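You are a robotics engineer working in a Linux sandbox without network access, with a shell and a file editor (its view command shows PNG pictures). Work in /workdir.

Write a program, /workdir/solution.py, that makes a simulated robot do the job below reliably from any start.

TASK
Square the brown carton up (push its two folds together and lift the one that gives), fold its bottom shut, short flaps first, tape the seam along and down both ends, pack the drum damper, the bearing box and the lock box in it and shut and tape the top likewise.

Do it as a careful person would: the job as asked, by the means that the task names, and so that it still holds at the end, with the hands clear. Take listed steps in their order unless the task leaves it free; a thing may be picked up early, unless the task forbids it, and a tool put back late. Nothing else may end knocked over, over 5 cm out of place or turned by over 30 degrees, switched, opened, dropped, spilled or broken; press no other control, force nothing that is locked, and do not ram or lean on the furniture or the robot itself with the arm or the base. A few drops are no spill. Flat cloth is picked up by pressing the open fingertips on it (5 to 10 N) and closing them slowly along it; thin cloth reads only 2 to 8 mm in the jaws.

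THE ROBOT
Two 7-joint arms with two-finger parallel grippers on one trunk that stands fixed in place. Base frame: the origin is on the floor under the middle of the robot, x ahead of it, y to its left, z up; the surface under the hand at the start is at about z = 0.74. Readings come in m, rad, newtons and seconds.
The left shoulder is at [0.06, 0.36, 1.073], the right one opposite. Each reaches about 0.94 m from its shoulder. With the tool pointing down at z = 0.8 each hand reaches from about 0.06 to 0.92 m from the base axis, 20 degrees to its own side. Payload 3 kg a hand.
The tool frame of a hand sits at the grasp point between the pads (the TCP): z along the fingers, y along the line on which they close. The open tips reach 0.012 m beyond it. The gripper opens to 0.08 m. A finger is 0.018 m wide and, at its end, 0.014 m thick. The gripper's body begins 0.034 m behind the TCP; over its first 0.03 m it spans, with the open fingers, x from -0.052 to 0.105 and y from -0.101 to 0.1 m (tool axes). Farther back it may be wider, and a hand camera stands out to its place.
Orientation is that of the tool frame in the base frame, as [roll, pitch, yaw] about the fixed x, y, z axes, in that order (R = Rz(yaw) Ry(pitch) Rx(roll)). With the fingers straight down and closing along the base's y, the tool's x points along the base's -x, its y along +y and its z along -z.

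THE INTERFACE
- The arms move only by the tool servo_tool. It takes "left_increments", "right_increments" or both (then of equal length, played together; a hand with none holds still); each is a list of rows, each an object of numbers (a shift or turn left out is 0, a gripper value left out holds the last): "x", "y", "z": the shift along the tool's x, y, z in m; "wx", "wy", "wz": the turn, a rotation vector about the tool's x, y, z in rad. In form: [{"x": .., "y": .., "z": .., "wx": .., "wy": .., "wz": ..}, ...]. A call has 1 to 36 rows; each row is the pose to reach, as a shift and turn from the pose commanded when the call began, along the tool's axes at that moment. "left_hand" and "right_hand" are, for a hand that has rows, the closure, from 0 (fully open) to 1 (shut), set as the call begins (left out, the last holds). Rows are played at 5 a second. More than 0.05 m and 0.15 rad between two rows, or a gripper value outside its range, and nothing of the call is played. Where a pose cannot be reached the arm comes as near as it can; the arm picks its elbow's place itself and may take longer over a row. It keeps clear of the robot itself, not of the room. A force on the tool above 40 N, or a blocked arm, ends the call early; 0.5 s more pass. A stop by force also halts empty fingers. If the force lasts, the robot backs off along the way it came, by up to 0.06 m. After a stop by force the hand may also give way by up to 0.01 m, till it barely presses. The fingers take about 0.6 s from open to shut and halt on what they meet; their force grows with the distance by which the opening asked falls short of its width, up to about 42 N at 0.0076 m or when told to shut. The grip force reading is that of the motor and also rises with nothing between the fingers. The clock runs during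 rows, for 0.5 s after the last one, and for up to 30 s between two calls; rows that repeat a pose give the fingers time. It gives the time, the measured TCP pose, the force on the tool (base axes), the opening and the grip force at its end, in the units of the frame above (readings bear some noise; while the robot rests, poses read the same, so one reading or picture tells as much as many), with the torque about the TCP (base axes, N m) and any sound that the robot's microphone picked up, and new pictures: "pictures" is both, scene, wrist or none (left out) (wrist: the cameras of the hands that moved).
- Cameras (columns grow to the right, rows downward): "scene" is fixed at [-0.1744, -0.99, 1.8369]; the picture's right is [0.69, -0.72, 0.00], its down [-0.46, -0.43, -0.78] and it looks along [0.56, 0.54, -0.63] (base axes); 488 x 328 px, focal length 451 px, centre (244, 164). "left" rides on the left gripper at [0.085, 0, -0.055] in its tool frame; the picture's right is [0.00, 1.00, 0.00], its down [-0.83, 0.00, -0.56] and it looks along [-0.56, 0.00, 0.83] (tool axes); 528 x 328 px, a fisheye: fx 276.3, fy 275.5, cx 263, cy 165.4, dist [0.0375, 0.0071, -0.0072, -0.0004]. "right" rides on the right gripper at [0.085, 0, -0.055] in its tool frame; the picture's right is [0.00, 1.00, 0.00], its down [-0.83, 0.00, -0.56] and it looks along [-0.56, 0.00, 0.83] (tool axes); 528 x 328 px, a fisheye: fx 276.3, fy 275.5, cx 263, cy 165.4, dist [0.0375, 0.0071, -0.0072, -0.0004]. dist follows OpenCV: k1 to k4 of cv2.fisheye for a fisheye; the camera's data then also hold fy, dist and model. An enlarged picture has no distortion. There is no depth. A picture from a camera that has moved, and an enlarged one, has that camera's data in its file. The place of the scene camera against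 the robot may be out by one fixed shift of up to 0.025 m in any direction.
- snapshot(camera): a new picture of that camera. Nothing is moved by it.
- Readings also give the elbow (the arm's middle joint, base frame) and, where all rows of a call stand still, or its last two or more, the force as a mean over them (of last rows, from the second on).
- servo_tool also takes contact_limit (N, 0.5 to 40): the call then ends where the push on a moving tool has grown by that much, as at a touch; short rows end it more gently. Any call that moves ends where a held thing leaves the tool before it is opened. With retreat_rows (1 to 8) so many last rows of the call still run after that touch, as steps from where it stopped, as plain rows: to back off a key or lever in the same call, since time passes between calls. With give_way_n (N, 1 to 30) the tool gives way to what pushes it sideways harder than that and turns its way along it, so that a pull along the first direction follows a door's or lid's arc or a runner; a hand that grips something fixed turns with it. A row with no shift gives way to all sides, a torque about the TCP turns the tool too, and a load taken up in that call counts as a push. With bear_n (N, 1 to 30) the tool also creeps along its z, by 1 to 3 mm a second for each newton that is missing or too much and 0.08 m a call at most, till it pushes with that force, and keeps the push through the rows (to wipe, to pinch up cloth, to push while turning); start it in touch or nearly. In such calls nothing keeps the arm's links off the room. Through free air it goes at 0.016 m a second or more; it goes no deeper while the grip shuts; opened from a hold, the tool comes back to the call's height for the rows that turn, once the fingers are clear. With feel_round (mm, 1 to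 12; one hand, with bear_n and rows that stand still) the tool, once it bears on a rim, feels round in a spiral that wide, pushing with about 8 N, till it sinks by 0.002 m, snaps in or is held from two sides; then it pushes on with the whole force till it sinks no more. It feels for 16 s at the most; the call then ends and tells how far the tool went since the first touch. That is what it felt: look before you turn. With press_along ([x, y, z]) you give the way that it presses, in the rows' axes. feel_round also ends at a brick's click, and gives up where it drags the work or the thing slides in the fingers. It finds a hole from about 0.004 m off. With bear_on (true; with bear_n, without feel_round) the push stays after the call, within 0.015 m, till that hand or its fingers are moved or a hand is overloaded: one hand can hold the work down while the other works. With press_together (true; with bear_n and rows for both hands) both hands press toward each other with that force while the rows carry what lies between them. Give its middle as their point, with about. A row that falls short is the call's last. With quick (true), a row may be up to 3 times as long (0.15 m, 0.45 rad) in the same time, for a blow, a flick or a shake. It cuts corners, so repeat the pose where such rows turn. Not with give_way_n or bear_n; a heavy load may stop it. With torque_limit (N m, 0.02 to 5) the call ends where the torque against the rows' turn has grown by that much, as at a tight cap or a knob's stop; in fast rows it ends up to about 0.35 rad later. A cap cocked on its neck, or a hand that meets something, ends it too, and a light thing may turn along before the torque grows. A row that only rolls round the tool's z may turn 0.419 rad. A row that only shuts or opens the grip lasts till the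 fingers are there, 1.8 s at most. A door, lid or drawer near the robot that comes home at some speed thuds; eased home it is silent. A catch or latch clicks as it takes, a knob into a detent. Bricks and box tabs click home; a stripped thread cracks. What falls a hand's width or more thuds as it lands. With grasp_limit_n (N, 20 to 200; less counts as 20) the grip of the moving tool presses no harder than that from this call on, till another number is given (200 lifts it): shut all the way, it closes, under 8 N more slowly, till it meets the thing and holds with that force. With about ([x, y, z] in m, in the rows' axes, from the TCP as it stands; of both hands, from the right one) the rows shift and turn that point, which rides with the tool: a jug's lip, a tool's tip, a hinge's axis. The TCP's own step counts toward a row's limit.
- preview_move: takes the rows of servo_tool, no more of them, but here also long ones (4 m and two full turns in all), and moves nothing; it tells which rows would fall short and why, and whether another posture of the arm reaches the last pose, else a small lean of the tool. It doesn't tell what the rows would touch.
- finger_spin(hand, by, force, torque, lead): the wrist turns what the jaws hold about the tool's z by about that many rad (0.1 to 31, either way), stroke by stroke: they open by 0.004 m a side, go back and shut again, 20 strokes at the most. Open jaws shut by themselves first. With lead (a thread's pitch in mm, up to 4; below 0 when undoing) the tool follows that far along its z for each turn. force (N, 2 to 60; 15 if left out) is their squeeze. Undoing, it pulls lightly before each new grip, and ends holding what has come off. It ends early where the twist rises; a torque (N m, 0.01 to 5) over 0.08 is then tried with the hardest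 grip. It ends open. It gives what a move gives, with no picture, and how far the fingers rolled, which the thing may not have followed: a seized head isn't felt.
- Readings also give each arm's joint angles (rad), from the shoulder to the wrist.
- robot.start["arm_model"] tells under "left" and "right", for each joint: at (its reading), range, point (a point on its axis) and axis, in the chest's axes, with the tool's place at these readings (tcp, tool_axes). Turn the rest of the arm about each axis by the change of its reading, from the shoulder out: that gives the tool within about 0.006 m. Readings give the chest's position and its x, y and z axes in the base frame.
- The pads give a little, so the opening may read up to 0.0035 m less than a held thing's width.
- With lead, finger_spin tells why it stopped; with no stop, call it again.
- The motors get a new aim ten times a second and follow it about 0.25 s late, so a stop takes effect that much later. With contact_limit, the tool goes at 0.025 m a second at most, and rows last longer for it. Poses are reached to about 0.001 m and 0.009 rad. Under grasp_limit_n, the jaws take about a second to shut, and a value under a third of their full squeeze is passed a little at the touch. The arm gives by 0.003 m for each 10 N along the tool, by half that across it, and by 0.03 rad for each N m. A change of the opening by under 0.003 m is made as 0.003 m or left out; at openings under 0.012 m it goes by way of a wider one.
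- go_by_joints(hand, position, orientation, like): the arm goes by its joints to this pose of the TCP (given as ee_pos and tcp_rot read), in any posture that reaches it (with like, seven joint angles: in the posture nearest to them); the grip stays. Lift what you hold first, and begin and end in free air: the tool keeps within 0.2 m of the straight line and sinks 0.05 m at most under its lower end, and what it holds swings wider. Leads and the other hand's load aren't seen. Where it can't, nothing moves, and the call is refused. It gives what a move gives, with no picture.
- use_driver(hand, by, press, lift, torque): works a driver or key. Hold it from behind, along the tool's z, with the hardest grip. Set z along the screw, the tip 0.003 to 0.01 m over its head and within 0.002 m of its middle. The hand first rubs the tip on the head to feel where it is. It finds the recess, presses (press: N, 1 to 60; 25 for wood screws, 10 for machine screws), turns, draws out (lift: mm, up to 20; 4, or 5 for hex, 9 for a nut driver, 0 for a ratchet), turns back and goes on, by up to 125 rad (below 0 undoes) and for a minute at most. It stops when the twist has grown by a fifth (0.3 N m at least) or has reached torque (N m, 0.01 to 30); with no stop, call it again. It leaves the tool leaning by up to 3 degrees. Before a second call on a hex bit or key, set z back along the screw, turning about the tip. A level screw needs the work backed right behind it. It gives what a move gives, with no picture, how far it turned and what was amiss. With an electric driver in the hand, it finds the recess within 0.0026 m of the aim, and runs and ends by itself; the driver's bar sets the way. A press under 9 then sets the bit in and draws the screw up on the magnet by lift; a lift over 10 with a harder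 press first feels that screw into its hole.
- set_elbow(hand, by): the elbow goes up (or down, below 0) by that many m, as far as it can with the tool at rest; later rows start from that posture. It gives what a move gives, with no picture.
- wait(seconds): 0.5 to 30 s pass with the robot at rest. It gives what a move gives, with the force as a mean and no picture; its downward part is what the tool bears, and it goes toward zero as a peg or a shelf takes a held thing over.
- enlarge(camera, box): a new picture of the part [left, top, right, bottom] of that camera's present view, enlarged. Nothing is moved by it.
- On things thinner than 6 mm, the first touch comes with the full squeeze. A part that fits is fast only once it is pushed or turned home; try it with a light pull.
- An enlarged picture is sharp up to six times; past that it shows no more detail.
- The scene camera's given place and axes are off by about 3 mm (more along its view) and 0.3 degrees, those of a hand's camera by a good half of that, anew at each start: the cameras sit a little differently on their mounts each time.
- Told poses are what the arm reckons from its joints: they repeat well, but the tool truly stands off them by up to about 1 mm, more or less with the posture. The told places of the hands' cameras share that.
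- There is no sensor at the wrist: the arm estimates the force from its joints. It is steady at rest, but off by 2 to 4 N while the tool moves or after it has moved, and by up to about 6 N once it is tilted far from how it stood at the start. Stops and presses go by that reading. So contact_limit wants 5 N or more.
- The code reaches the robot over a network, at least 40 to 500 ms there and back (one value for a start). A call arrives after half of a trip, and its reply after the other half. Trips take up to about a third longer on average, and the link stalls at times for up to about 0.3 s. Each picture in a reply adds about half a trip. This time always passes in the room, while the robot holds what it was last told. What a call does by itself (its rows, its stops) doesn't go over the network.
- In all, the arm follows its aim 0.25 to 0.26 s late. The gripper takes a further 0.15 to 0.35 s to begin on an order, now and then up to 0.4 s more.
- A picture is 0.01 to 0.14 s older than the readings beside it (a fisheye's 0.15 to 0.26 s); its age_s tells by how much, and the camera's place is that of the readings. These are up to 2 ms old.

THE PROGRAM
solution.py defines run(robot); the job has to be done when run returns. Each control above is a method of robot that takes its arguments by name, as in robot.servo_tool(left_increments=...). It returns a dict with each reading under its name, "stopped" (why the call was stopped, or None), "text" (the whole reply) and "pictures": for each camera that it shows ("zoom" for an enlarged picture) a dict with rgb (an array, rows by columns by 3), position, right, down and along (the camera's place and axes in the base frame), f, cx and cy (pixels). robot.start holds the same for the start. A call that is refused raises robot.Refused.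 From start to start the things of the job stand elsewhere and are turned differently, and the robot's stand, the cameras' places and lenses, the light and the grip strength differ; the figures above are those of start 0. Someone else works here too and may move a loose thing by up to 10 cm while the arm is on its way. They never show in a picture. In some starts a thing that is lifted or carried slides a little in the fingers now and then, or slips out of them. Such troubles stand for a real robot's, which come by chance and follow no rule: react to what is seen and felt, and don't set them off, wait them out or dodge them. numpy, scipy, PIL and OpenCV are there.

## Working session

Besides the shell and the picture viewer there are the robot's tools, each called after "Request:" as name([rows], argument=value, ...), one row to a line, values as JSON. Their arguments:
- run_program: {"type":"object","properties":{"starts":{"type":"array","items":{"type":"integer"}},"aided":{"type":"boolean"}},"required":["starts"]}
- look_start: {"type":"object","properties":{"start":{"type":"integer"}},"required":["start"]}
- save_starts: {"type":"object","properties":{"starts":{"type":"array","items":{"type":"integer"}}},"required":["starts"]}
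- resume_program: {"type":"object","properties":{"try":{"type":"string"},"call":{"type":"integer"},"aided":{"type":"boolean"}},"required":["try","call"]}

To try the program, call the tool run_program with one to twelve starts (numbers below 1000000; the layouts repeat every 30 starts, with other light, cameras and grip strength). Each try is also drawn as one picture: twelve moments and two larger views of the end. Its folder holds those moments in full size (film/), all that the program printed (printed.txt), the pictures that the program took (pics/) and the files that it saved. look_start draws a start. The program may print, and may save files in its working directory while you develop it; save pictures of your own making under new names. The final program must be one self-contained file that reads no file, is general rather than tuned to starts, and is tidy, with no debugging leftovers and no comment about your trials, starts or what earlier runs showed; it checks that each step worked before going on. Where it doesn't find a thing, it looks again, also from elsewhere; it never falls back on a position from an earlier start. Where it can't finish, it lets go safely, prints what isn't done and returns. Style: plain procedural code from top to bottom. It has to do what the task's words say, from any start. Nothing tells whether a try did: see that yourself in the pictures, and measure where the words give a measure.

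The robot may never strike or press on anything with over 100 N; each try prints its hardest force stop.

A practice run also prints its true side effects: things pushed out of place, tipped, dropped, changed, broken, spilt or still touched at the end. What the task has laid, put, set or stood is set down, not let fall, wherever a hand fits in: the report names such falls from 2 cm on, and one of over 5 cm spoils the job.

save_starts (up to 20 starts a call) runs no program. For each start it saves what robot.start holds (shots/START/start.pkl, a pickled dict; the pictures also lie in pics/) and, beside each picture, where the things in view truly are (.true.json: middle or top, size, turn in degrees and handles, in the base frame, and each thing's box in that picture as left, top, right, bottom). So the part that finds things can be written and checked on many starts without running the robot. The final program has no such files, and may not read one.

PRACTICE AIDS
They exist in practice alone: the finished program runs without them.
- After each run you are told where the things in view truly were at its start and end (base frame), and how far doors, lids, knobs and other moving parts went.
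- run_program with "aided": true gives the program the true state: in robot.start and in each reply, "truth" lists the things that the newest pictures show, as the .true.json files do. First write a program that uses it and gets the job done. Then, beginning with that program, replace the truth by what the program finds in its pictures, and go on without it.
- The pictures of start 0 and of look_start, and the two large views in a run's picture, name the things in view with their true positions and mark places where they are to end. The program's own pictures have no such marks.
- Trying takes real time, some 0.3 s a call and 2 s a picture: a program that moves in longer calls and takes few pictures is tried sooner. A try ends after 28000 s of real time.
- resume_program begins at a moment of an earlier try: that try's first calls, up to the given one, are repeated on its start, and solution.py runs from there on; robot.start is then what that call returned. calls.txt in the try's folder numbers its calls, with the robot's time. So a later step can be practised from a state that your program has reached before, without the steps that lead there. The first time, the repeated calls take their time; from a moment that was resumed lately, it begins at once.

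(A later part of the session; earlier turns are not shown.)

Request:
run_program(starts=[2022,2023,2024,2025,2026,2027,2028,2029,2030,2031,2032,2033], aided=false)

```text
start 2022: the program ran to its end; ended at 878 s after 407 calls; force stops 0; side effects: drum damper was let fall 3 cm into its place; bearing box was let fall 3 cm into its place; picture: runs/087_start2022/film.png
truly, at the start (base frame, m): brown carton middle [0.734, -0.173, 0.742], turned -83.0 degrees; drum damper middle [0.674, 0.031, 0.753], turned 7.0 degrees; brown carton inside top [0.69, -0.178, 0.818], turned -83.0 degrees; bearing box middle [0.631, 0.163, 0.752], turned -90.0 degrees; lock box middle [0.899, 0.088, 0.759], turned -24.0 degrees; brown carton back bottom flap middle [0.663, -0.332, 0.751], turned to 0.0 degrees (shut 90.0, open 0.0); brown carton right bottom flap middle [0.67, -0.361, 0.744], turned to -0.0 degrees (shut 90.0, open 0.0); brown carton front bottom flap middle [0.646, -0.183, 0.742], turned to 0.0 degrees (shut 90.0, open 0.0); brown carton left bottom flap middle [0.646, -0.153, 0.748], turned to 0.0 degrees (shut 90.0, open 0.0); brown carton back wall middle [0.751, -0.322, 0.751], turned to 178.0 degrees (shut 90.0, open 0.0); brown carton right wall middle [0.755, -0.352, 0.744], turned to 2.0 degrees (shut 90.0, open 0.0); brown carton left wall middle [0.731, -0.143, 0.748], turned to 2.0 degrees (shut 90.0, open 0.0); brown carton back top flap middle [0.84, -0.312, 0.751], turned to 0.0 degrees (shut 90.0, open 0.0); brown carton right top flap middle [0.839, -0.342, 0.744], turned to -0.0 degrees (shut 90.0, open 0.0)
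truly, at the end (base frame, m): brown carton middle [0.66, -0.004, 0.792], turned -2.0 degrees; brown carton back top flap middle [0.661, -0.12, 0.843], turned to 89.9 degrees (shut 90.0, open 0.0); brown carton front top flap middle [0.659, -0.042, 0.843], turned to 90.2 degrees (shut 90.0, open 0.0); brown carton left top flap middle [0.591, -0.078, 0.839], turned to 89.8 degrees (shut 90.0, open 0.0); brown carton back wall middle [0.66, -0.158, 0.792], turned to 91.5 degrees (shut 90.0, open 0.0); brown carton right top flap middle [0.729, -0.084, 0.839], turned to 89.8 degrees (shut 90.0, open 0.0); brown carton left wall middle [0.553, -0.078, 0.792], turned to 88.5 degrees (shut 90.0, open 0.0); brown carton right wall middle [0.767, -0.084, 0.792], turned to 88.5 degrees (shut 90.0, open 0.0)
truly, parts that move: brown carton back bottom flap turns from 90 (shut) to 0 (open) degrees: 0 at the start, -0.1 to 90 on the way, 90 at the end; brown carton right bottom flap turns from 90 (shut) to 0 (open) degrees: -0 at the start, -0 to 117.9 on the way, 89.7 at the end; brown carton front bottom flap turns from 90 (shut) to 0 (open) degrees: 0 at the start, 0 to 90.3 on the way, 90 at the end; brown carton left bottom flap turns from 90 (shut) to 0 (open) degrees: 0 at the start, 0 to 118.4 on the way, 89.7 at the end; brown carton back wall turns from 90 (shut) to 0 (open) degrees: 178 at the start, 45 to 178 on the way, 91.5 at the end; brown carton right wall turns from 90 (shut) to 0 (open) degrees: 2 at the start, 2 to 135 on the way, 88.5 at the end; brown carton left wall turns from 90 (shut) to 0 (open) degrees: 2 at the start, 2 to 135 on the way, 88.5 at the end; brown carton back top flap turns from 90 (shut) to 0 (open) degrees: 0 at the start, -130.1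 to 90.2 on the way, 89.9 at the end
The carton is packed and taped at the bottom and the top.

start 2023: the program ran to its end; ended at 800 s after 394 calls; force stops 0; side effects: drum damper was let fall 3 cm into its place; bearing box was let fall 3 cm into its place; picture: runs/087_start2023/film.png
truly, at the start (base frame, m): brown carton middle [0.744, -0.111, 0.742], turned -96.0 degrees; drum damper middle [0.643, 0.063, 0.753], turned -1.0 degrees; brown carton inside top [0.7, -0.106, 0.818], turned -96.0 degrees; bearing box middle [0.621, 0.185, 0.752], turned -97.0 degrees; lock box middle [0.759, 0.219, 0.759], turned 8.0 degrees; brown carton back bottom flap middle [0.639, -0.25, 0.751], turned to 0.0 degrees (shut 90.0, open 0.0); brown carton right bottom flap middle [0.64, -0.28, 0.744], turned to -0.0 degrees (shut 90.0, open 0.0); brown carton back wall middle [0.728, -0.26, 0.751], turned to 178.0 degrees (shut 90.0, open 0.0); brown carton right wall middle [0.724, -0.29, 0.744], turned to 2.0 degrees (shut 90.0, open 0.0); brown carton front bottom flap middle [0.656, -0.101, 0.742], turned to 0.0 degrees (shut 90.0, open 0.0); brown carton left bottom flap middle [0.663, -0.071, 0.748], turned to 0.0 degrees (shut 90.0, open 0.0); brown carton back top flap middle [0.816, -0.269, 0.751], turned to 0.0 degrees (shut 90.0, open 0.0); brown carton left wall middle [0.747, -0.081, 0.748], turned to 2.0 degrees (shut 90.0, open 0.0); brown carton right top flap middle [0.809, -0.299, 0.744], turned to -0.0 degrees (shut 90.0, open 0.0); brown carton front top flap middle [0.832, -0.12, 0.742], turned to 0.0 degrees (shut 90.0, open 0.0); brown carton left top flap middle [0.832, -0.09, 0.748], turned to 0.0 degrees (shut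 90.0, open 0.0)
truly, at the end (base frame, m): brown carton middle [0.658, -0.005, 0.792], turned -3.0 degrees; brown carton back top flap middle [0.658, -0.12, 0.843], turned to 89.9 degrees (shut 90.0, open 0.0); brown carton front top flap middle [0.656, -0.043, 0.843], turned to 90.2 degrees (shut 90.0, open 0.0); brown carton left top flap middle [0.589, -0.077, 0.839], turned to 89.9 degrees (shut 90.0, open 0.0); brown carton back wall middle [0.656, -0.158, 0.792], turned to 92.4 degrees (shut 90.0, open 0.0); brown carton right top flap middle [0.726, -0.087, 0.839], turned to 89.9 degrees (shut 90.0, open 0.0); brown carton left wall middle [0.551, -0.076, 0.792], turned to 87.6 degrees (shut 90.0, open 0.0); brown carton right wall middle [0.764, -0.087, 0.792], turned to 87.6 degrees (shut 90.0, open 0.0)
truly, parts that move: brown carton back bottom flap turns from 90 (shut) to 0 (open) degrees: 0 at the start, -0.2 to 90.2 on the way, 90 at the end; brown carton right bottom flap turns from 90 (shut) to 0 (open) degrees: -0 at the start, -0 to 117.9 on the way, 89.7 at the end; brown carton back wall turns from 90 (shut) to 0 (open) degrees: 178 at the start, 45 to 178 on the way, 92.4 at the end; brown carton right wall turns from 90 (shut) to 0 (open) degrees: 2 at the start, 2 to 135 on the way, 87.6 at the end; brown carton front bottom flap turns from 90 (shut) to 0 (open) degrees: 0 at the start, 0 to 90.3 on the way, 90 at the end; brown carton left bottom flap turns from 90 (shut) to 0 (open) degrees: 0 at the start, 0 to 117.4 on the way, 89.7 at the end; brown carton back top flap turns from 90 (shut) to 0 (open) degrees: 0 at the start, -130.1 to 90.3 on the way, 89.9 at the end; brown carton left wall turns from 90 (shut) to 0 (open) degrees: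 2 at the start, 2 to 135 on the way, 87.6 at the end
The carton is packed and taped at the bottom and the top.

start 2024: the program ran to its end; ended at 744 s after 379 calls; force stops 0; side effects: none; picture: runs/087_start2024/film.png
truly, at the start (base frame, m): brown carton middle [0.676, -0.137, 0.742], turned -78.0 degrees; drum damper middle [0.716, 0.013, 0.753], turned -2.0 degrees; brown carton inside top [0.633, -0.146, 0.818], turned -78.0 degrees; bearing box middle [0.657, 0.199, 0.752], turned -57.0 degrees; lock box middle [0.818, 0.191, 0.759], turned -10.0 degrees; brown carton back bottom flap middle [0.621, -0.302, 0.751], turned to 0.0 degrees (shut 90.0, open 0.0); brown carton right bottom flap middle [0.631, -0.331, 0.744], turned to -0.0 degrees (shut 90.0, open 0.0); brown carton back wall middle [0.708, -0.283, 0.751], turned to 178.0 degrees (shut 90.0, open 0.0); brown carton front bottom flap middle [0.589, -0.155, 0.742], turned to 0.0 degrees (shut 90.0, open 0.0); brown carton right wall middle [0.714, -0.313, 0.744], turned to 2.0 degrees (shut 90.0, open 0.0); brown carton left bottom flap middle [0.587, -0.125, 0.748], turned to 0.0 degrees (shut 90.0, open 0.0); brown carton left wall middle [0.67, -0.107, 0.748], turned to 2.0 degrees (shut 90.0, open 0.0); brown carton back top flap middle [0.795, -0.264, 0.751], turned to 0.0 degrees (shut 90.0, open 0.0); brown carton right top flap middle [0.797, -0.295, 0.744], turned to -0.0 degrees (shut 90.0, open 0.0); brown carton front top flap middle [0.763, -0.118, 0.742], turned to 0.0 degrees (shut 90.0, open 0.0); brown carton left top flap middle [0.753, -0.089, 0.748], turned to 0.0 degrees (shut 90.0, open 0.0)
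truly, at the end (base frame, m): brown carton middle [0.657, -0.007, 0.792], turned -1.0 degrees; brown carton back top flap middle [0.659, -0.123, 0.843], turned to 90.0 degrees (shut 90.0, open 0.0); brown carton front top flap middle [0.657, -0.045, 0.843], turned to 90.2 degrees (shut 90.0, open 0.0); brown carton left top flap middle [0.589, -0.082, 0.839], turned to 89.8 degrees (shut 90.0, open 0.0); brown carton back wall middle [0.659, -0.161, 0.792], turned to 91.3 degrees (shut 90.0, open 0.0); brown carton right top flap middle [0.727, -0.086, 0.839], turned to 89.8 degrees (shut 90.0, open 0.0); brown carton left wall middle [0.551, -0.083, 0.792], turned to 88.7 degrees (shut 90.0, open 0.0); brown carton right wall middle [0.765, -0.085, 0.792], turned to 88.7 degrees (shut 90.0, open 0.0)
truly, parts that move: brown carton back bottom flap turns from 90 (shut) to 0 (open) degrees: 0 at the start, -0.2 to 90.1 on the way, 90 at the end; brown carton right bottom flap turns from 90 (shut) to 0 (open) degrees: -0 at the start, -0 to 119.8 on the way, 89.7 at the end; brown carton back wall turns from 90 (shut) to 0 (open) degrees: 178 at the start, 45 to 178 on the way, 91.3 at the end; brown carton front bottom flap turns from 90 (shut) to 0 (open) degrees: 0 at the start, 0 to 90.3 on the way, 90 at the end; brown carton right wall turns from 90 (shut) to 0 (open) degrees: 2 at the start, 2 to 135 on the way, 88.7 at the end; brown carton left bottom flap turns from 90 (shut) to 0 (open) degrees: 0 at the start, 0 to 117.3 on the way, 89.7 at the end; brown carton left wall turns from 90 (shut) to 0 (open) degrees: 2 at the start, 2 to 135 on the way, 88.7 at the end; brown carton back top flap turns from 90 (shut) to 0 (open) degrees: 0 at the start,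 -132.6 to 90.3 on the way, 90 at the end
The carton is packed and taped at the bottom and the top.

start 2025: the program ran to its end; ended at 779 s after 399 calls; force stops 0; side effects: bearing box was let fall 4 cm into its place; lock box was let fall 2 cm into its place; picture: runs/087_start2025/film.png
truly, at the start (base frame, m): brown carton middle [0.767, -0.164, 0.742], turned -126.0 degrees; drum damper middle [0.674, 0.04, 0.753], turned 9.0 degrees; brown carton inside top [0.731, -0.138, 0.818], turned -126.0 degrees; bearing box middle [0.613, 0.206, 0.752], turned -109.0 degrees; lock box middle [0.718, 0.206, 0.759], turned 1.0 degrees; brown carton right bottom flap middle [0.592, -0.259, 0.744], turned to -0.0 degrees (shut 90.0, open 0.0); brown carton back bottom flap middle [0.607, -0.233, 0.751], turned to 0.0 degrees (shut 90.0, open 0.0); brown carton back wall middle [0.679, -0.285, 0.751], turned to 178.0 degrees (shut 90.0, open 0.0); brown carton back top flap middle [0.75, -0.338, 0.751], turned to 0.0 degrees (shut 90.0, open 0.0); brown carton front bottom flap middle [0.695, -0.112, 0.742], turned to 0.0 degrees (shut 90.0, open 0.0); brown carton left bottom flap middle [0.716, -0.09, 0.748], turned to 0.0 degrees (shut 90.0, open 0.0); brown carton left wall middle [0.785, -0.14, 0.748], turned to 2.0 degrees (shut 90.0, open 0.0); brown carton front top flap middle [0.839, -0.217, 0.742], turned to 0.0 degrees (shut 90.0, open 0.0); brown carton left top flap middle [0.853, -0.19, 0.748], turned to 0.0 degrees (shut 90.0, open 0.0); red tape gun middle [0.773, -0.576, 0.769], turned 17.0 degrees
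truly, at the end (base frame, m): brown carton middle [0.66, -0.001, 0.792], turned -2.0 degrees; brown carton front top flap middle [0.659, -0.039, 0.843], turned to 90.2 degrees (shut 90.0, open 0.0); brown carton back top flap middle [0.659, -0.116, 0.843], turned to 90.0 degrees (shut 90.0, open 0.0); brown carton left top flap middle [0.59, -0.075, 0.839], turned to 89.9 degrees (shut 90.0, open 0.0); brown carton back wall middle [0.658, -0.154, 0.792], turned to 91.0 degrees (shut 90.0, open 0.0); brown carton right top flap middle [0.727, -0.08, 0.839], turned to 89.9 degrees (shut 90.0, open 0.0); brown carton left wall middle [0.552, -0.074, 0.792], turned to 89.0 degrees (shut 90.0, open 0.0); brown carton right wall middle [0.766, -0.081, 0.792], turned to 89.0 degrees (shut 90.0, open 0.0)
truly, parts that move: brown carton right bottom flap turns from 90 (shut) to 0 (open) degrees: -0 at the start, -0 to 117.7 on the way, 89.7 at the end; brown carton back bottom flap turns from 90 (shut) to 0 (open) degrees: 0 at the start, -0.2 to 90.3 on the way, 90 at the end; brown carton back wall turns from 90 (shut) to 0 (open) degrees: 178 at the start, 45 to 178 on the way, 91 at the end; brown carton back top flap turns from 90 (shut) to 0 (open) degrees: 0 at the start, -130.9 to 90.3 on the way, 90 at the end; brown carton front bottom flap turns from 90 (shut) to 0 (open) degrees: 0 at the start, 0 to 90.3 on the way, 90 at the end; brown carton left bottom flap turns from 90 (shut) to 0 (open) degrees: 0 at the start, 0 to 118.6 on the way, 89.7 at the end; brown carton left wall turns from 90 (shut) to 0 (open) degrees: 2 at the start, 2 to 135 on the way, 89 at the end; brown carton front top flap turns from 90 (shut) to 0 (open) degrees: 0 at the start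, -130.5 to 90.3 on the way, 90.2 at the end
The carton is packed and taped at the bottom and the top.

start 2026: the program ran to its end; ended at 794 s after 406 calls; force stops 0; side effects: drum damper was let fall 3 cm into its place; bearing box was let fall 4 cm into its place; picture: runs/087_start2026/film.png
truly, at the start (base frame, m): brown carton middle [0.654, -0.086, 0.742], turned -76.0 degrees; drum damper middle [0.75, 0.08, 0.753], turned 11.0 degrees; brown carton inside top [0.61, -0.097, 0.818], turned -76.0 degrees; bearing box middle [0.649, 0.2, 0.752], turned -95.0 degrees; lock box middle [0.752, 0.232, 0.759], turned -30.0 degrees; brown carton back bottom flap middle [0.603, -0.253, 0.751], turned to 0.0 degrees (shut 90.0, open 0.0); brown carton back wall middle [0.69, -0.231, 0.751], turned to 178.0 degrees (shut 90.0, open 0.0); brown carton front bottom flap middle [0.567, -0.107, 0.742], turned to 0.0 degrees (shut 90.0, open 0.0); brown carton left bottom flap middle [0.564, -0.077, 0.748], turned to 0.0 degrees (shut 90.0, open 0.0); brown carton back top flap middle [0.776, -0.21, 0.751], turned to 0.0 degrees (shut 90.0, open 0.0); brown carton left wall middle [0.646, -0.057, 0.748], turned to 2.0 degrees (shut 90.0, open 0.0); brown carton front top flap middle [0.74, -0.064, 0.742], turned to 0.0 degrees (shut 90.0, open 0.0); brown carton left top flap middle [0.729, -0.036, 0.748], turned to 0.0 degrees (shut 90.0, open 0.0)
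truly, at the end (base frame, m): brown carton middle [0.653, -0.004, 0.792], turned -1.0 degrees; brown carton back top flap middle [0.656, -0.119, 0.843], turned to 89.9 degrees (shut 90.0, open 0.0); brown carton front top flap middle [0.652, -0.042, 0.843], turned to 90.2 degrees (shut 90.0, open 0.0); brown carton left top flap middle [0.585, -0.077, 0.839], turned to 89.9 degrees (shut 90.0, open 0.0); brown carton back wall middle [0.655, -0.157, 0.792], turned to 92.3 degrees (shut 90.0, open 0.0); brown carton right top flap middle [0.722, -0.084, 0.839], turned to 89.9 degrees (shut 90.0, open 0.0); brown carton left wall middle [0.547, -0.078, 0.792], turned to 87.7 degrees (shut 90.0, open 0.0); brown carton right wall middle [0.76, -0.083, 0.792], turned to 87.7 degrees (shut 90.0, open 0.0)
truly, parts that move: brown carton back bottom flap turns from 90 (shut) to 0 (open) degrees: 0 at the start, -0.3 to 90.3 on the way, 90 at the end; brown carton back wall turns from 90 (shut) to 0 (open) degrees: 178 at the start, 45.4 to 178 on the way, 92.3 at the end; brown carton front bottom flap turns from 90 (shut) to 0 (open) degrees: 0 at the start, 0 to 90.3 on the way, 90 at the end; brown carton left bottom flap turns from 90 (shut) to 0 (open) degrees: 0 at the start, 0 to 119.5 on the way, 89.7 at the end; brown carton back top flap turns from 90 (shut) to 0 (open) degrees: 0 at the start, -130 to 90.3 on the way, 89.9 at the end; brown carton left wall turns from 90 (shut) to 0 (open) degrees: 2 at the start, 2 to 134.6 on the way, 87.7 at the end; brown carton front top flap turns from 90 (shut) to 0 (open) degrees: 0 at the start, -130.7 to 90.3 on the way, 90.2 at the end; brown carton left top flap turns from 90 (shut) to 0 (open) degrees: 0 at the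 start, 0 to 90 on the way, 89.9 at the end
The carton is packed and taped at the bottom and the top.

start 2027: the program ran to its end; ended at 733 s after 377 calls; force stops 0; side effects: drum damper was let fall 3 cm into its place; bearing box was let fall 4 cm into its place; picture: runs/087_start2027/film.png
truly, at the start (base frame, m): brown carton middle [0.719, -0.174, 0.742], turned -78.0 degrees; drum damper middle [0.754, 0.09, 0.753], turned 17.0 degrees; brown carton inside top [0.675, -0.184, 0.818], turned -78.0 degrees; bearing box middle [0.707, 0.2, 0.752], turned -97.0 degrees; lock box middle [0.886, 0.179, 0.759], turned -8.0 degrees; brown carton back bottom flap middle [0.664, -0.34, 0.751], turned to 0.0 degrees (shut 90.0, open 0.0); brown carton front bottom flap middle [0.632, -0.193, 0.742], turned to 0.0 degrees (shut 90.0, open 0.0); brown carton left bottom flap middle [0.629, -0.163, 0.748], turned to 0.0 degrees (shut 90.0, open 0.0); brown carton right bottom flap middle [0.674, -0.368, 0.744], turned to -0.0 degrees (shut 90.0, open 0.0); brown carton back wall middle [0.751, -0.321, 0.751], turned to 178.0 degrees (shut 90.0, open 0.0); brown carton left wall middle [0.712, -0.145, 0.748], turned to 2.0 degrees (shut 90.0, open 0.0); brown carton right wall middle [0.757, -0.35, 0.744], turned to 2.0 degrees (shut 90.0, open 0.0)
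truly, at the end (base frame, m): brown carton middle [0.659, -0.002, 0.792], turned -2.0 degrees; brown carton front top flap middle [0.657, -0.04, 0.843], turned to 90.2 degrees (shut 90.0, open 0.0); brown carton back top flap middle [0.659, -0.117, 0.843], turned to 89.9 degrees (shut 90.0, open 0.0); brown carton left top flap middle [0.59, -0.075, 0.839], turned to 89.8 degrees (shut 90.0, open 0.0); brown carton back wall middle [0.658, -0.155, 0.792], turned to 91.9 degrees (shut 90.0, open 0.0); brown carton right top flap middle [0.727, -0.082, 0.839], turned to 89.8 degrees (shut 90.0, open 0.0); brown carton left wall middle [0.552, -0.075, 0.792], turned to 88.1 degrees (shut 90.0, open 0.0); brown carton right wall middle [0.765, -0.082, 0.792], turned to 88.1 degrees (shut 90.0, open 0.0)
truly, parts that move: brown carton back bottom flap turns from 90 (shut) to 0 (open) degrees: 0 at the start, -0.1 to 90 on the way, 90 at the end; brown carton front bottom flap turns from 90 (shut) to 0 (open) degrees: 0 at the start, 0 to 90.3 on the way, 90 at the end; brown carton left bottom flap turns from 90 (shut) to 0 (open) degrees: 0 at the start, 0 to 118.1 on the way, 89.7 at the end; brown carton right bottom flap turns from 90 (shut) to 0 (open) degrees: -0 at the start, -0 to 119.7 on the way, 89.7 at the end; brown carton back wall turns from 90 (shut) to 0 (open) degrees: 178 at the start, 45 to 178 on the way, 91.9 at the end; brown carton left wall turns from 90 (shut) to 0 (open) degrees: 2 at the start, 2 to 135 on the way, 88.1 at the end; brown carton right wall turns from 90 (shut) to 0 (open) degrees: 2 at the start, 2 to 135 on the way, 88.1 at the end; brown carton right top flap turns from 90 (shut) to 0 (open) degrees: -0 at the start, -0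 to 90 on the way, 89.8 at the end
The carton is packed and taped at the bottom and the top.

start 2028: the program ran to its end; ended at 907 s after 405 calls; force stops 0; side effects: lock box was let fall 2 cm into its place; picture: runs/087_start2028/film.png
truly, at the start (base frame, m): brown carton middle [0.71, -0.167, 0.742], turned -97.0 degrees; drum damper middle [0.752, 0.071, 0.753], turned -37.0 degrees; brown carton inside top [0.666, -0.162, 0.818], turned -97.0 degrees; bearing box middle [0.597, 0.061, 0.752], turned -100.0 degrees; lock box middle [0.749, 0.206, 0.759], turned -23.0 degrees; brown carton back bottom flap middle [0.602, -0.304, 0.751], turned to 0.0 degrees (shut 90.0, open 0.0); brown carton right bottom flap middle [0.602, -0.335, 0.744], turned to -0.0 degrees (shut 90.0, open 0.0); brown carton front bottom flap middle [0.622, -0.156, 0.742], turned to 0.0 degrees (shut 90.0, open 0.0); brown carton left bottom flap middle [0.63, -0.126, 0.748], turned to 0.0 degrees (shut 90.0, open 0.0); brown carton back wall middle [0.691, -0.316, 0.751], turned to 178.0 degrees (shut 90.0, open 0.0); brown carton right wall middle [0.687, -0.346, 0.744], turned to 2.0 degrees (shut 90.0, open 0.0); brown carton left wall middle [0.714, -0.137, 0.748], turned to 2.0 degrees (shut 90.0, open 0.0); brown carton back top flap middle [0.779, -0.327, 0.751], turned to 0.0 degrees (shut 90.0, open 0.0); brown carton right top flap middle [0.771, -0.357, 0.744], turned to -0.0 degrees (shut 90.0, open 0.0)
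truly, at the end (base frame, m): brown carton middle [0.656, -0.003, 0.792], turned -2.0 degrees; brown carton front top flap middle [0.655, -0.041, 0.843], turned to 90.2 degrees (shut 90.0, open 0.0); brown carton back top flap middle [0.658, -0.118, 0.843], turned to 89.9 degrees (shut 90.0, open 0.0); brown carton left top flap middle [0.588, -0.075, 0.839], turned to 89.8 degrees (shut 90.0, open 0.0); brown carton back wall middle [0.657, -0.156, 0.792], turned to 92.5 degrees (shut 90.0, open 0.0); brown carton right top flap middle [0.725, -0.084, 0.839], turned to 89.8 degrees (shut 90.0, open 0.0); brown carton left wall middle [0.55, -0.076, 0.792], turned to 87.5 degrees (shut 90.0, open 0.0); brown carton right wall middle [0.763, -0.084, 0.792], turned to 87.5 degrees (shut 90.0, open 0.0)
truly, parts that move: brown carton back bottom flap turns from 90 (shut) to 0 (open) degrees: 0 at the start, -0.1 to 90.1 on the way, 90 at the end; brown carton right bottom flap turns from 90 (shut) to 0 (open) degrees: -0 at the start, -0 to 117.6 on the way, 89.7 at the end; brown carton front bottom flap turns from 90 (shut) to 0 (open) degrees: 0 at the start, 0 to 90.3 on the way, 90 at the end; brown carton left bottom flap turns from 90 (shut) to 0 (open) degrees: 0 at the start, 0 to 118 on the way, 89.7 at the end; brown carton back wall turns from 90 (shut) to 0 (open) degrees: 178 at the start, 45 to 178 on the way, 92.5 at the end; brown carton right wall turns from 90 (shut) to 0 (open) degrees: 2 at the start, 2 to 135 on the way, 87.5 at the end; brown carton left wall turns from 90 (shut) to 0 (open) degrees: 2 at the start, 2 to 135 on the way, 87.5 at the end; brown carton back top flap turns from 90 (shut) to 0 (open) degrees: 0 at the start, -132.9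 to 90.3 on the way, 89.9 at the end
The carton is packed and taped at the bottom and the top.

start 2029: the program ran to its end; ended at 78 s after 37 calls; force stops 0; side effects: none; picture: runs/087_start2029/film.png
truly, at the start (base frame, m): brown carton middle [0.653, -0.234, 0.742], turned -64.0 degrees; drum damper middle [0.67, -0.067, 0.753], turned 6.0 degrees; brown carton inside top [0.613, -0.254, 0.818], turned -64.0 degrees; bearing box middle [0.657, 0.088, 0.752], turned -50.0 degrees; lock box middle [0.87, -0.05, 0.759], turned -1.0 degrees; brown carton back bottom flap middle [0.639, -0.408, 0.751], turned to 0.0 degrees (shut 90.0, open 0.0); brown carton right bottom flap middle [0.655, -0.433, 0.744], turned to -0.0 degrees (shut 90.0, open 0.0); brown carton front bottom flap middle [0.573, -0.273, 0.742], turned to 0.0 degrees (shut 90.0, open 0.0); brown carton left bottom flap middle [0.563, -0.244, 0.748], turned to 0.0 degrees (shut 90.0, open 0.0); brown carton back wall middle [0.718, -0.369, 0.751], turned to 178.0 degrees (shut 90.0, open 0.0); brown carton right wall middle [0.732, -0.396, 0.744], turned to 2.0 degrees (shut 90.0, open 0.0); brown carton left wall middle [0.639, -0.207, 0.748], turned to 2.0 degrees (shut 90.0, open 0.0); brown carton back top flap middle [0.798, -0.33, 0.751], turned to 0.0 degrees (shut 90.0, open 0.0); brown carton front top flap middle [0.732, -0.195, 0.742], turned to 0.0 degrees (shut 90.0, open 0.0); brown carton left top flap middle [0.716, -0.17, 0.748], turned to 0.0 degrees (shut 90.0, open 0.0)
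truly, at the end (base frame, m): brown carton middle [0.653, -0.234, 0.742], turned -64.0 degrees; drum damper middle [0.722, 0.309, 0.753], turned -1.0 degrees; brown carton inside top [0.613, -0.254, 0.818], turned -64.0 degrees; bearing box middle [0.657, 0.088, 0.752], turned -50.0 degrees; lock box middle [0.926, -0.019, 0.759], turned -1.0 degrees; brown carton left bottom flap middle [0.563, -0.244, 0.748], turned to 0.0 degrees (shut 90.0, open 0.0); brown carton left wall middle [0.639, -0.207, 0.748], turned to 2.0 degrees (shut 90.0, open 0.0); brown carton front bottom flap middle [0.573, -0.273, 0.742], turned to 0.0 degrees (shut 90.0, open 0.0); brown carton back bottom flap middle [0.639, -0.408, 0.751], turned to 0.0 degrees (shut 90.0, open 0.0); brown carton back wall middle [0.718, -0.369, 0.751], turned to 178.0 degrees (shut 90.0, open 0.0); brown carton left top flap middle [0.716, -0.17, 0.748], turned to 0.0 degrees (shut 90.0, open 0.0)
truly, parts that move: brown carton back bottom flap turns from 90 (shut) to 0 (open) degrees: 0 at the start, 0 to 0 on the way, 0 at the end; brown carton right bottom flap turns from 90 (shut) to 0 (open) degrees: -0 at the start, -0 to -0 on the way, -0 at the end; brown carton front bottom flap turns from 90 (shut) to 0 (open) degrees: 0 at the start, 0 to 0 on the way, 0 at the end; brown carton left bottom flap turns from 90 (shut) to 0 (open) degrees: 0 at the start, 0 to 0 on the way, 0 at the end; brown carton back wall turns from 90 (shut) to 0 (open) degrees: 178 at the start, 178 to 178 on the way, 178 at the end; brown carton right wall turns from 90 (shut) to 0 (open) degrees: 2 at the start, 2 to 2 on the way, 2 at the end; brown carton left wall turns from 90 (shut) to 0 (open) degrees: 2 at the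 start, 2 to 2 on the way, 2 at the end; brown carton back top flap turns from 90 (shut) to 0 (open) degrees: 0 at the start, 0 to 0 on the way, 0 at the end
The fingers missed the lock box.
Stopped: the lock box is out of reach. Not done: clearing a place to work on; squaring the carton up; standing it bottom up; folding the bottom shut; taping the bottom; turning the carton upright; spreading the top flaps; packing the drum damper; packing the bearing box; packing the lock box; folding the top shut; taping the top.

start 2030: the program ran to its end; ended at 790 s after 409 calls; force stops 0; side effects: drum damper was let fall 3 cm into its place; bearing box was let fall 2 cm into its place; picture: runs/087_start2030/film.png
truly, at the start (base frame, m): brown carton middle [0.712, -0.142, 0.742], turned -100.0 degrees; drum damper middle [0.751, 0.043, 0.753], turned -14.0 degrees; brown carton inside top [0.668, -0.134, 0.818], turned -100.0 degrees; bearing box middle [0.667, 0.194, 0.752], turned -73.0 degrees; lock box middle [0.837, 0.19, 0.759], turned 29.0 degrees; brown carton back bottom flap middle [0.599, -0.274, 0.751], turned to 0.0 degrees (shut 90.0, open 0.0); brown carton right bottom flap middle [0.598, -0.305, 0.744], turned to -0.0 degrees (shut 90.0, open 0.0); brown carton back wall middle [0.687, -0.289, 0.751], turned to 178.0 degrees (shut 90.0, open 0.0); brown carton front bottom flap middle [0.625, -0.127, 0.742], turned to 0.0 degrees (shut 90.0, open 0.0); brown carton left bottom flap middle [0.634, -0.098, 0.748], turned to 0.0 degrees (shut 90.0, open 0.0); brown carton back top flap middle [0.774, -0.304, 0.751], turned to 0.0 degrees (shut 90.0, open 0.0); brown carton left wall middle [0.717, -0.112, 0.748],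 turned to 2.0 degrees (shut 90.0, open 0.0); brown carton front top flap middle [0.8, -0.157, 0.742], turned to 0.0 degrees (shut 90.0, open 0.0); brown carton left top flap middle [0.801, -0.126, 0.748], turned to 0.0 degrees (shut 90.0, open 0.0)
truly, at the end (base frame, m): brown carton middle [0.659, -0.003, 0.792], turned -2.0 degrees; brown carton back top flap middle [0.66, -0.119, 0.843], turned to 90.0 degrees (shut 90.0, open 0.0); brown carton front top flap middle [0.657, -0.042, 0.843], turned to 90.2 degrees (shut 90.0, open 0.0); brown carton left top flap middle [0.59, -0.076, 0.839], turned to 89.9 degrees (shut 90.0, open 0.0); brown carton back wall middle [0.658, -0.157, 0.792], turned to 92.2 degrees (shut 90.0, open 0.0); brown carton right top flap middle [0.727, -0.084, 0.839], turned to 89.9 degrees (shut 90.0, open 0.0); brown carton left wall middle [0.552, -0.076, 0.792], turned to 87.8 degrees (shut 90.0, open 0.0); brown carton right wall middle [0.765, -0.085, 0.792], turned to 87.8 degrees (shut 90.0, open 0.0)
truly, parts that move: brown carton back bottom flap turns from 90 (shut) to 0 (open) degrees: 0 at the start, 0 to 90 on the way, 90 at the end; brown carton right bottom flap turns from 90 (shut) to 0 (open) degrees: -0 at the start, -0 to 118.1 on the way, 89.7 at the end; brown carton back wall turns from 90 (shut) to 0 (open) degrees: 178 at the start, 45 to 178 on the way, 92.2 at the end; brown carton front bottom flap turns from 90 (shut) to 0 (open) degrees: 0 at the start, 0 to 90.1 on the way, 90 at the end; brown carton left bottom flap turns from 90 (shut) to 0 (open) degrees: 0 at the start, 0 to 117.4 on the way, 89.7 at the end; brown carton back top flap turns from 90 (shut) to 0 (open) degrees: 0 at the start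, -131.2 to 90.3 on the way, 90 at the end; brown carton left wall turns from 90 (shut) to 0 (open) degrees: 2 at the start, 2 to 135 on the way, 87.8 at the end; brown carton front top flap turns from 90 (shut) to 0 (open) degrees: 0 at the start, -129.7 to 90.3 on the way, 90.2 at the end
The bearing box slipped out of the fingers.
The carton is packed and taped at the bottom and the top.

start 2031: the program ran to its end; ended at 855 s after 422 calls; force stops 0; side effects: drum damper was let fall 2 cm into its place; bearing box was let fall 3 cm into its place; picture: runs/087_start2031/film.png
truly, at the start (base frame, m): brown carton middle [0.699, -0.144, 0.742], turned -82.0 degrees; drum damper middle [0.682, 0.068, 0.753], turned 5.0 degrees; brown carton inside top [0.655, -0.15, 0.818], turned -82.0 degrees; bearing box middle [0.67, 0.159, 0.752], turned -89.0 degrees; lock box middle [0.851, 0.171, 0.759], turned -37.0 degrees; brown carton back bottom flap middle [0.633, -0.305, 0.751], turned to 0.0 degrees (shut 90.0, open 0.0); brown carton front bottom flap middle [0.611, -0.157, 0.742], turned to 0.0 degrees (shut 90.0, open 0.0); brown carton left bottom flap middle [0.611, -0.126, 0.748], turned to 0.0 degrees (shut 90.0, open 0.0); brown carton back wall middle [0.721, -0.292, 0.751], turned to 178.0 degrees (shut 90.0, open 0.0); brown carton left wall middle [0.695, -0.114, 0.748], turned to 2.0 degrees (shut 90.0, open 0.0); brown carton left top flap middle [0.779, -0.102, 0.748], turned to 0.0 degrees (shut 90.0, open 0.0); brown carton back top flap middle [0.809, -0.279, 0.751], turned to 0.0 degrees (shut 90.0, open 0.0); brown carton front top flap middle [0.787, -0.131, 0.742], turned to 0.0 degrees (shut 90.0,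 open 0.0)
truly, at the end (base frame, m): brown carton middle [0.651, -0.005, 0.792], turned -1.0 degrees; brown carton back top flap middle [0.656, -0.12, 0.843], turned to 90.0 degrees (shut 90.0, open 0.0); brown carton front top flap middle [0.65, -0.043, 0.843], turned to 90.1 degrees (shut 90.0, open 0.0); brown carton left top flap middle [0.584, -0.079, 0.839], turned to 89.8 degrees (shut 90.0, open 0.0); brown carton back wall middle [0.655, -0.159, 0.792], turned to 92.5 degrees (shut 90.0, open 0.0); brown carton right top flap middle [0.722, -0.084, 0.839], turned to 89.8 degrees (shut 90.0, open 0.0); brown carton left wall middle [0.546, -0.08, 0.792], turned to 87.5 degrees (shut 90.0, open 0.0); brown carton right wall middle [0.76, -0.083, 0.792], turned to 87.5 degrees (shut 90.0, open 0.0)
truly, parts that move: brown carton back bottom flap turns from 90 (shut) to 0 (open) degrees: 0 at the start, 0 to 90.3 on the way, 90 at the end; brown carton front bottom flap turns from 90 (shut) to 0 (open) degrees: 0 at the start, 0 to 90.3 on the way, 90 at the end; brown carton left bottom flap turns from 90 (shut) to 0 (open) degrees: 0 at the start, 0 to 117.1 on the way, 89.7 at the end; brown carton back wall turns from 90 (shut) to 0 (open) degrees: 178 at the start, 45 to 178 on the way, 92.5 at the end; brown carton left wall turns from 90 (shut) to 0 (open) degrees: 2 at the start, 2 to 135 on the way, 87.5 at the end; brown carton left top flap turns from 90 (shut) to 0 (open) degrees: 0 at the start, 0 to 90 on the way, 89.8 at the end; brown carton back top flap turns from 90 (shut) to 0 (open) degrees: 0 at the start, -131.2 to 90.3 on the way, 90 at the end; brown carton front top flap turns from 90 (shut) to 0 (open) degrees: 0 at the start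, -129.5 to 90.3 on the way, 90.1 at the end
The fingers missed the bearing box.
The carton is packed and taped at the bottom and the top.

start 2032: the program ran to its end; ended at 1219 s after 541 calls; force stops 0; side effects: bearing box was let fall 4 cm into its place; picture: runs/087_start2032/film.png
truly, at the start (base frame, m): brown carton middle [0.733, -0.1, 0.742], turned -94.0 degrees; drum damper middle [0.738, 0.054, 0.753], turned 7.0 degrees; brown carton inside top [0.689, -0.097, 0.818], turned -94.0 degrees; bearing box middle [0.604, 0.175, 0.752], turned -103.0 degrees; lock box middle [0.793, 0.233, 0.759], turned 29.0 degrees; brown carton back bottom flap middle [0.634, -0.243, 0.751], turned to 0.0 degrees (shut 90.0, open 0.0); brown carton right bottom flap middle [0.636, -0.274, 0.744], turned to -0.0 degrees (shut 90.0, open 0.0); brown carton back wall middle [0.723, -0.25, 0.751], turned to 178.0 degrees (shut 90.0, open 0.0); brown carton front bottom flap middle [0.645, -0.094, 0.742], turned to 0.0 degrees (shut 90.0, open 0.0); brown carton right wall middle [0.721, -0.28, 0.744], turned to 2.0 degrees (shut 90.0, open 0.0); brown carton left bottom flap middle [0.651, -0.064, 0.748], turned to 0.0 degrees (shut 90.0, open 0.0); brown carton left wall middle [0.736, -0.07, 0.748], turned to 2.0 degrees (shut 90.0, open 0.0); brown carton back top flap middle [0.811, -0.256, 0.751], turned to 0.0 degrees (shut 90.0, open 0.0); brown carton front top flap middle [0.822, -0.107, 0.742], turned to 0.0 degrees (shut 90.0, open 0.0); brown carton left top flap middle [0.82, -0.076, 0.748], turned to 0.0 degrees (shut 90.0, open 0.0)
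truly, at the end (base frame, m): brown carton middle [0.656, -0.004, 0.792], turned -2.0 degrees; brown carton back top flap middle [0.658, -0.119, 0.843], turned to 89.8 degrees (shut 90.0, open 0.0); brown carton front top flap middle [0.655, -0.042, 0.843], turned to 90.2 degrees (shut 90.0, open 0.0); brown carton left top flap middle [0.588, -0.076, 0.839], turned to 89.8 degrees (shut 90.0, open 0.0); brown carton back wall middle [0.656, -0.158, 0.792], turned to 92.5 degrees (shut 90.0, open 0.0); brown carton right top flap middle [0.725, -0.085, 0.839], turned to 89.8 degrees (shut 90.0, open 0.0); brown carton left wall middle [0.55, -0.076, 0.792], turned to 87.5 degrees (shut 90.0, open 0.0); brown carton right wall middle [0.763, -0.085, 0.792], turned to 87.5 degrees (shut 90.0, open 0.0)
truly, parts that move: brown carton back bottom flap turns from 90 (shut) to 0 (open) degrees: 0 at the start, -0.1 to 90.1 on the way, 90 at the end; brown carton right bottom flap turns from 90 (shut) to 0 (open) degrees: -0 at the start, -0 to 118 on the way, 89.7 at the end; brown carton back wall turns from 90 (shut) to 0 (open) degrees: 178 at the start, 45 to 178 on the way, 92.5 at the end; brown carton front bottom flap turns from 90 (shut) to 0 (open) degrees: 0 at the start, 0 to 90.3 on the way, 90 at the end; brown carton right wall turns from 90 (shut) to 0 (open) degrees: 2 at the start, 2 to 135 on the way, 87.5 at the end; brown carton left bottom flap turns from 90 (shut) to 0 (open) degrees: 0 at the start, 0 to 117.5 on the way, 89.7 at the end; brown carton left wall turns from 90 (shut) to 0 (open) degrees: 2 at the start, 2 to 135 on the way, 87.5 at the end; brown carton back top flap turns from 90 (shut) to 0 (open) degrees: 0 at the start, -131.4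 to 90.1 on the way, 89.8 at the end
The bottom needs another strip.
The fingers missed the bearing box.
The carton is packed and taped at the bottom and the top.

start 2033: the program ran to its end; ended at 802 s after 422 calls; force stops 0; side effects: drum damper was let fall 3 cm into its place; bearing box was let fall 3 cm into its place; lock box was let fall 2 cm into its place; picture: runs/087_start2033/film.png
truly, at the start (base frame, m): brown carton middle [0.719, -0.161, 0.742], turned -77.0 degrees; drum damper middle [0.788, 0.081, 0.753], turned -7.0 degrees; brown carton inside top [0.675, -0.171, 0.818], turned -77.0 degrees; bearing box middle [0.594, 0.159, 0.752], turned -74.0 degrees; lock box middle [0.796, 0.227, 0.759], turned -44.0 degrees; brown carton left bottom flap middle [0.629, -0.151, 0.748], turned to 0.0 degrees (shut 90.0, open 0.0); brown carton front bottom flap middle [0.632, -0.181, 0.742], turned to 0.0 degrees (shut 90.0, open 0.0); brown carton back bottom flap middle [0.666, -0.327, 0.751], turned to 0.0 degrees (shut 90.0, open 0.0); brown carton left wall middle [0.712, -0.131, 0.748], turned to 2.0 degrees (shut 90.0, open 0.0); brown carton back wall middle [0.753, -0.307, 0.751], turned to 178.0 degrees (shut 90.0, open 0.0); brown carton left top flap middle [0.794, -0.112, 0.748], turned to 0.0 degrees (shut 90.0, open 0.0); brown carton front top flap middle [0.805, -0.14, 0.742], turned to 0.0 degrees (shut 90.0, open 0.0)
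truly, at the end (base frame, m): brown carton middle [0.657, -0.005, 0.792], turned -1.0 degrees; brown carton back top flap middle [0.658, -0.121, 0.843], turned to 90.0 degrees (shut 90.0, open 0.0); brown carton front top flap middle [0.656, -0.043, 0.843], turned to 90.2 degrees (shut 90.0, open 0.0); brown carton left top flap middle [0.589, -0.08, 0.839], turned to 89.9 degrees (shut 90.0, open 0.0); brown carton back wall middle [0.658, -0.159, 0.792], turned to 91.4 degrees (shut 90.0, open 0.0); brown carton right top flap middle [0.726, -0.084, 0.839], turned to 89.9 degrees (shut 90.0, open 0.0); brown carton left wall middle [0.55, -0.081, 0.792], turned to 88.7 degrees (shut 90.0, open 0.0); brown carton right wall middle [0.764, -0.083, 0.792], turned to 88.7 degrees (shut 90.0, open 0.0); red tape gun middle [0.763, -0.527, 0.769], turned 35.0 degrees
truly, parts that move: brown carton left bottom flap turns from 90 (shut) to 0 (open) degrees: 0 at the start, 0 to 117.9 on the way, 89.7 at the end; brown carton front bottom flap turns from 90 (shut) to 0 (open) degrees: 0 at the start, 0 to 90.3 on the way, 90 at the end; brown carton back bottom flap turns from 90 (shut) to 0 (open) degrees: 0 at the start, -0.2 to 90.1 on the way, 90 at the end; brown carton left wall turns from 90 (shut) to 0 (open) degrees: 2 at the start, 2 to 135 on the way, 88.7 at the end; brown carton back wall turns from 90 (shut) to 0 (open) degrees: 178 at the start, 45 to 178 on the way, 91.4 at the end; brown carton left top flap turns from 90 (shut) to 0 (open) degrees: 0 at the start, 0 to 90 on the way, 89.9 at the end; brown carton front top flap turns from 90 (shut) to 0 (open) degrees: 0 at the start, -130.2 to 90.3 on the way, 90.2 at the end; brown carton back top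 flap turns from 90 (shut) to 0 (open) degrees: 0 at the start, -131.4 to 90.3 on the way, 90 at the end
The fingers missed the lock box.
The carton is packed and taped at the bottom and the top.
```

```bash
cd /workdir && ls && wc -l p1_base.py p2_see.py p3_job.py && cmp solution.py final_v3.py && echo same; ls runs | tail -15
```

```text
__pycache__
aid.py
brief.sh
dbg.py
e0.txt
e1.py
e1.txt
e10.py
e11.py
e12.py
e13.py
e14.py
e15.py
e16.py
e17.py
e18.py
e19.py
e2.py
e3.py
e4.py
e5.py
e6.py
e7.py
e8.py
e9.py
ev.py
evp.py
fake.py
final_v1.py
final_v2.py
final_v3.py
gun.py
kin.py
lib.py
m.png
mk.sh
mk2.sh
mk3.py
mk4.py
mkx.py
mont.py
ov.py
p1_base.py
p2_old.py
p2_see.py
p3_job.py
p3_job_047.py
p3_job_048b.py
pics
plant.py
runs
shots
solution.py
start0
t1.py
t2.py
v
vis.py
x1.py
x2.py
x3.py
x4.py
x5.py
x6.py
x7.py
  273 p1_base.py
  277 p2_see.py
  986 p3_job.py
 1536 total
same
084_start2021
085_start2013
086_start2013
087_start2022
087_start2023
087_start2024
087_start2025
087_start2026
087_start2027
087_start2028
087_start2029
087_start2030
087_start2031
087_start2032
087_start2033
```

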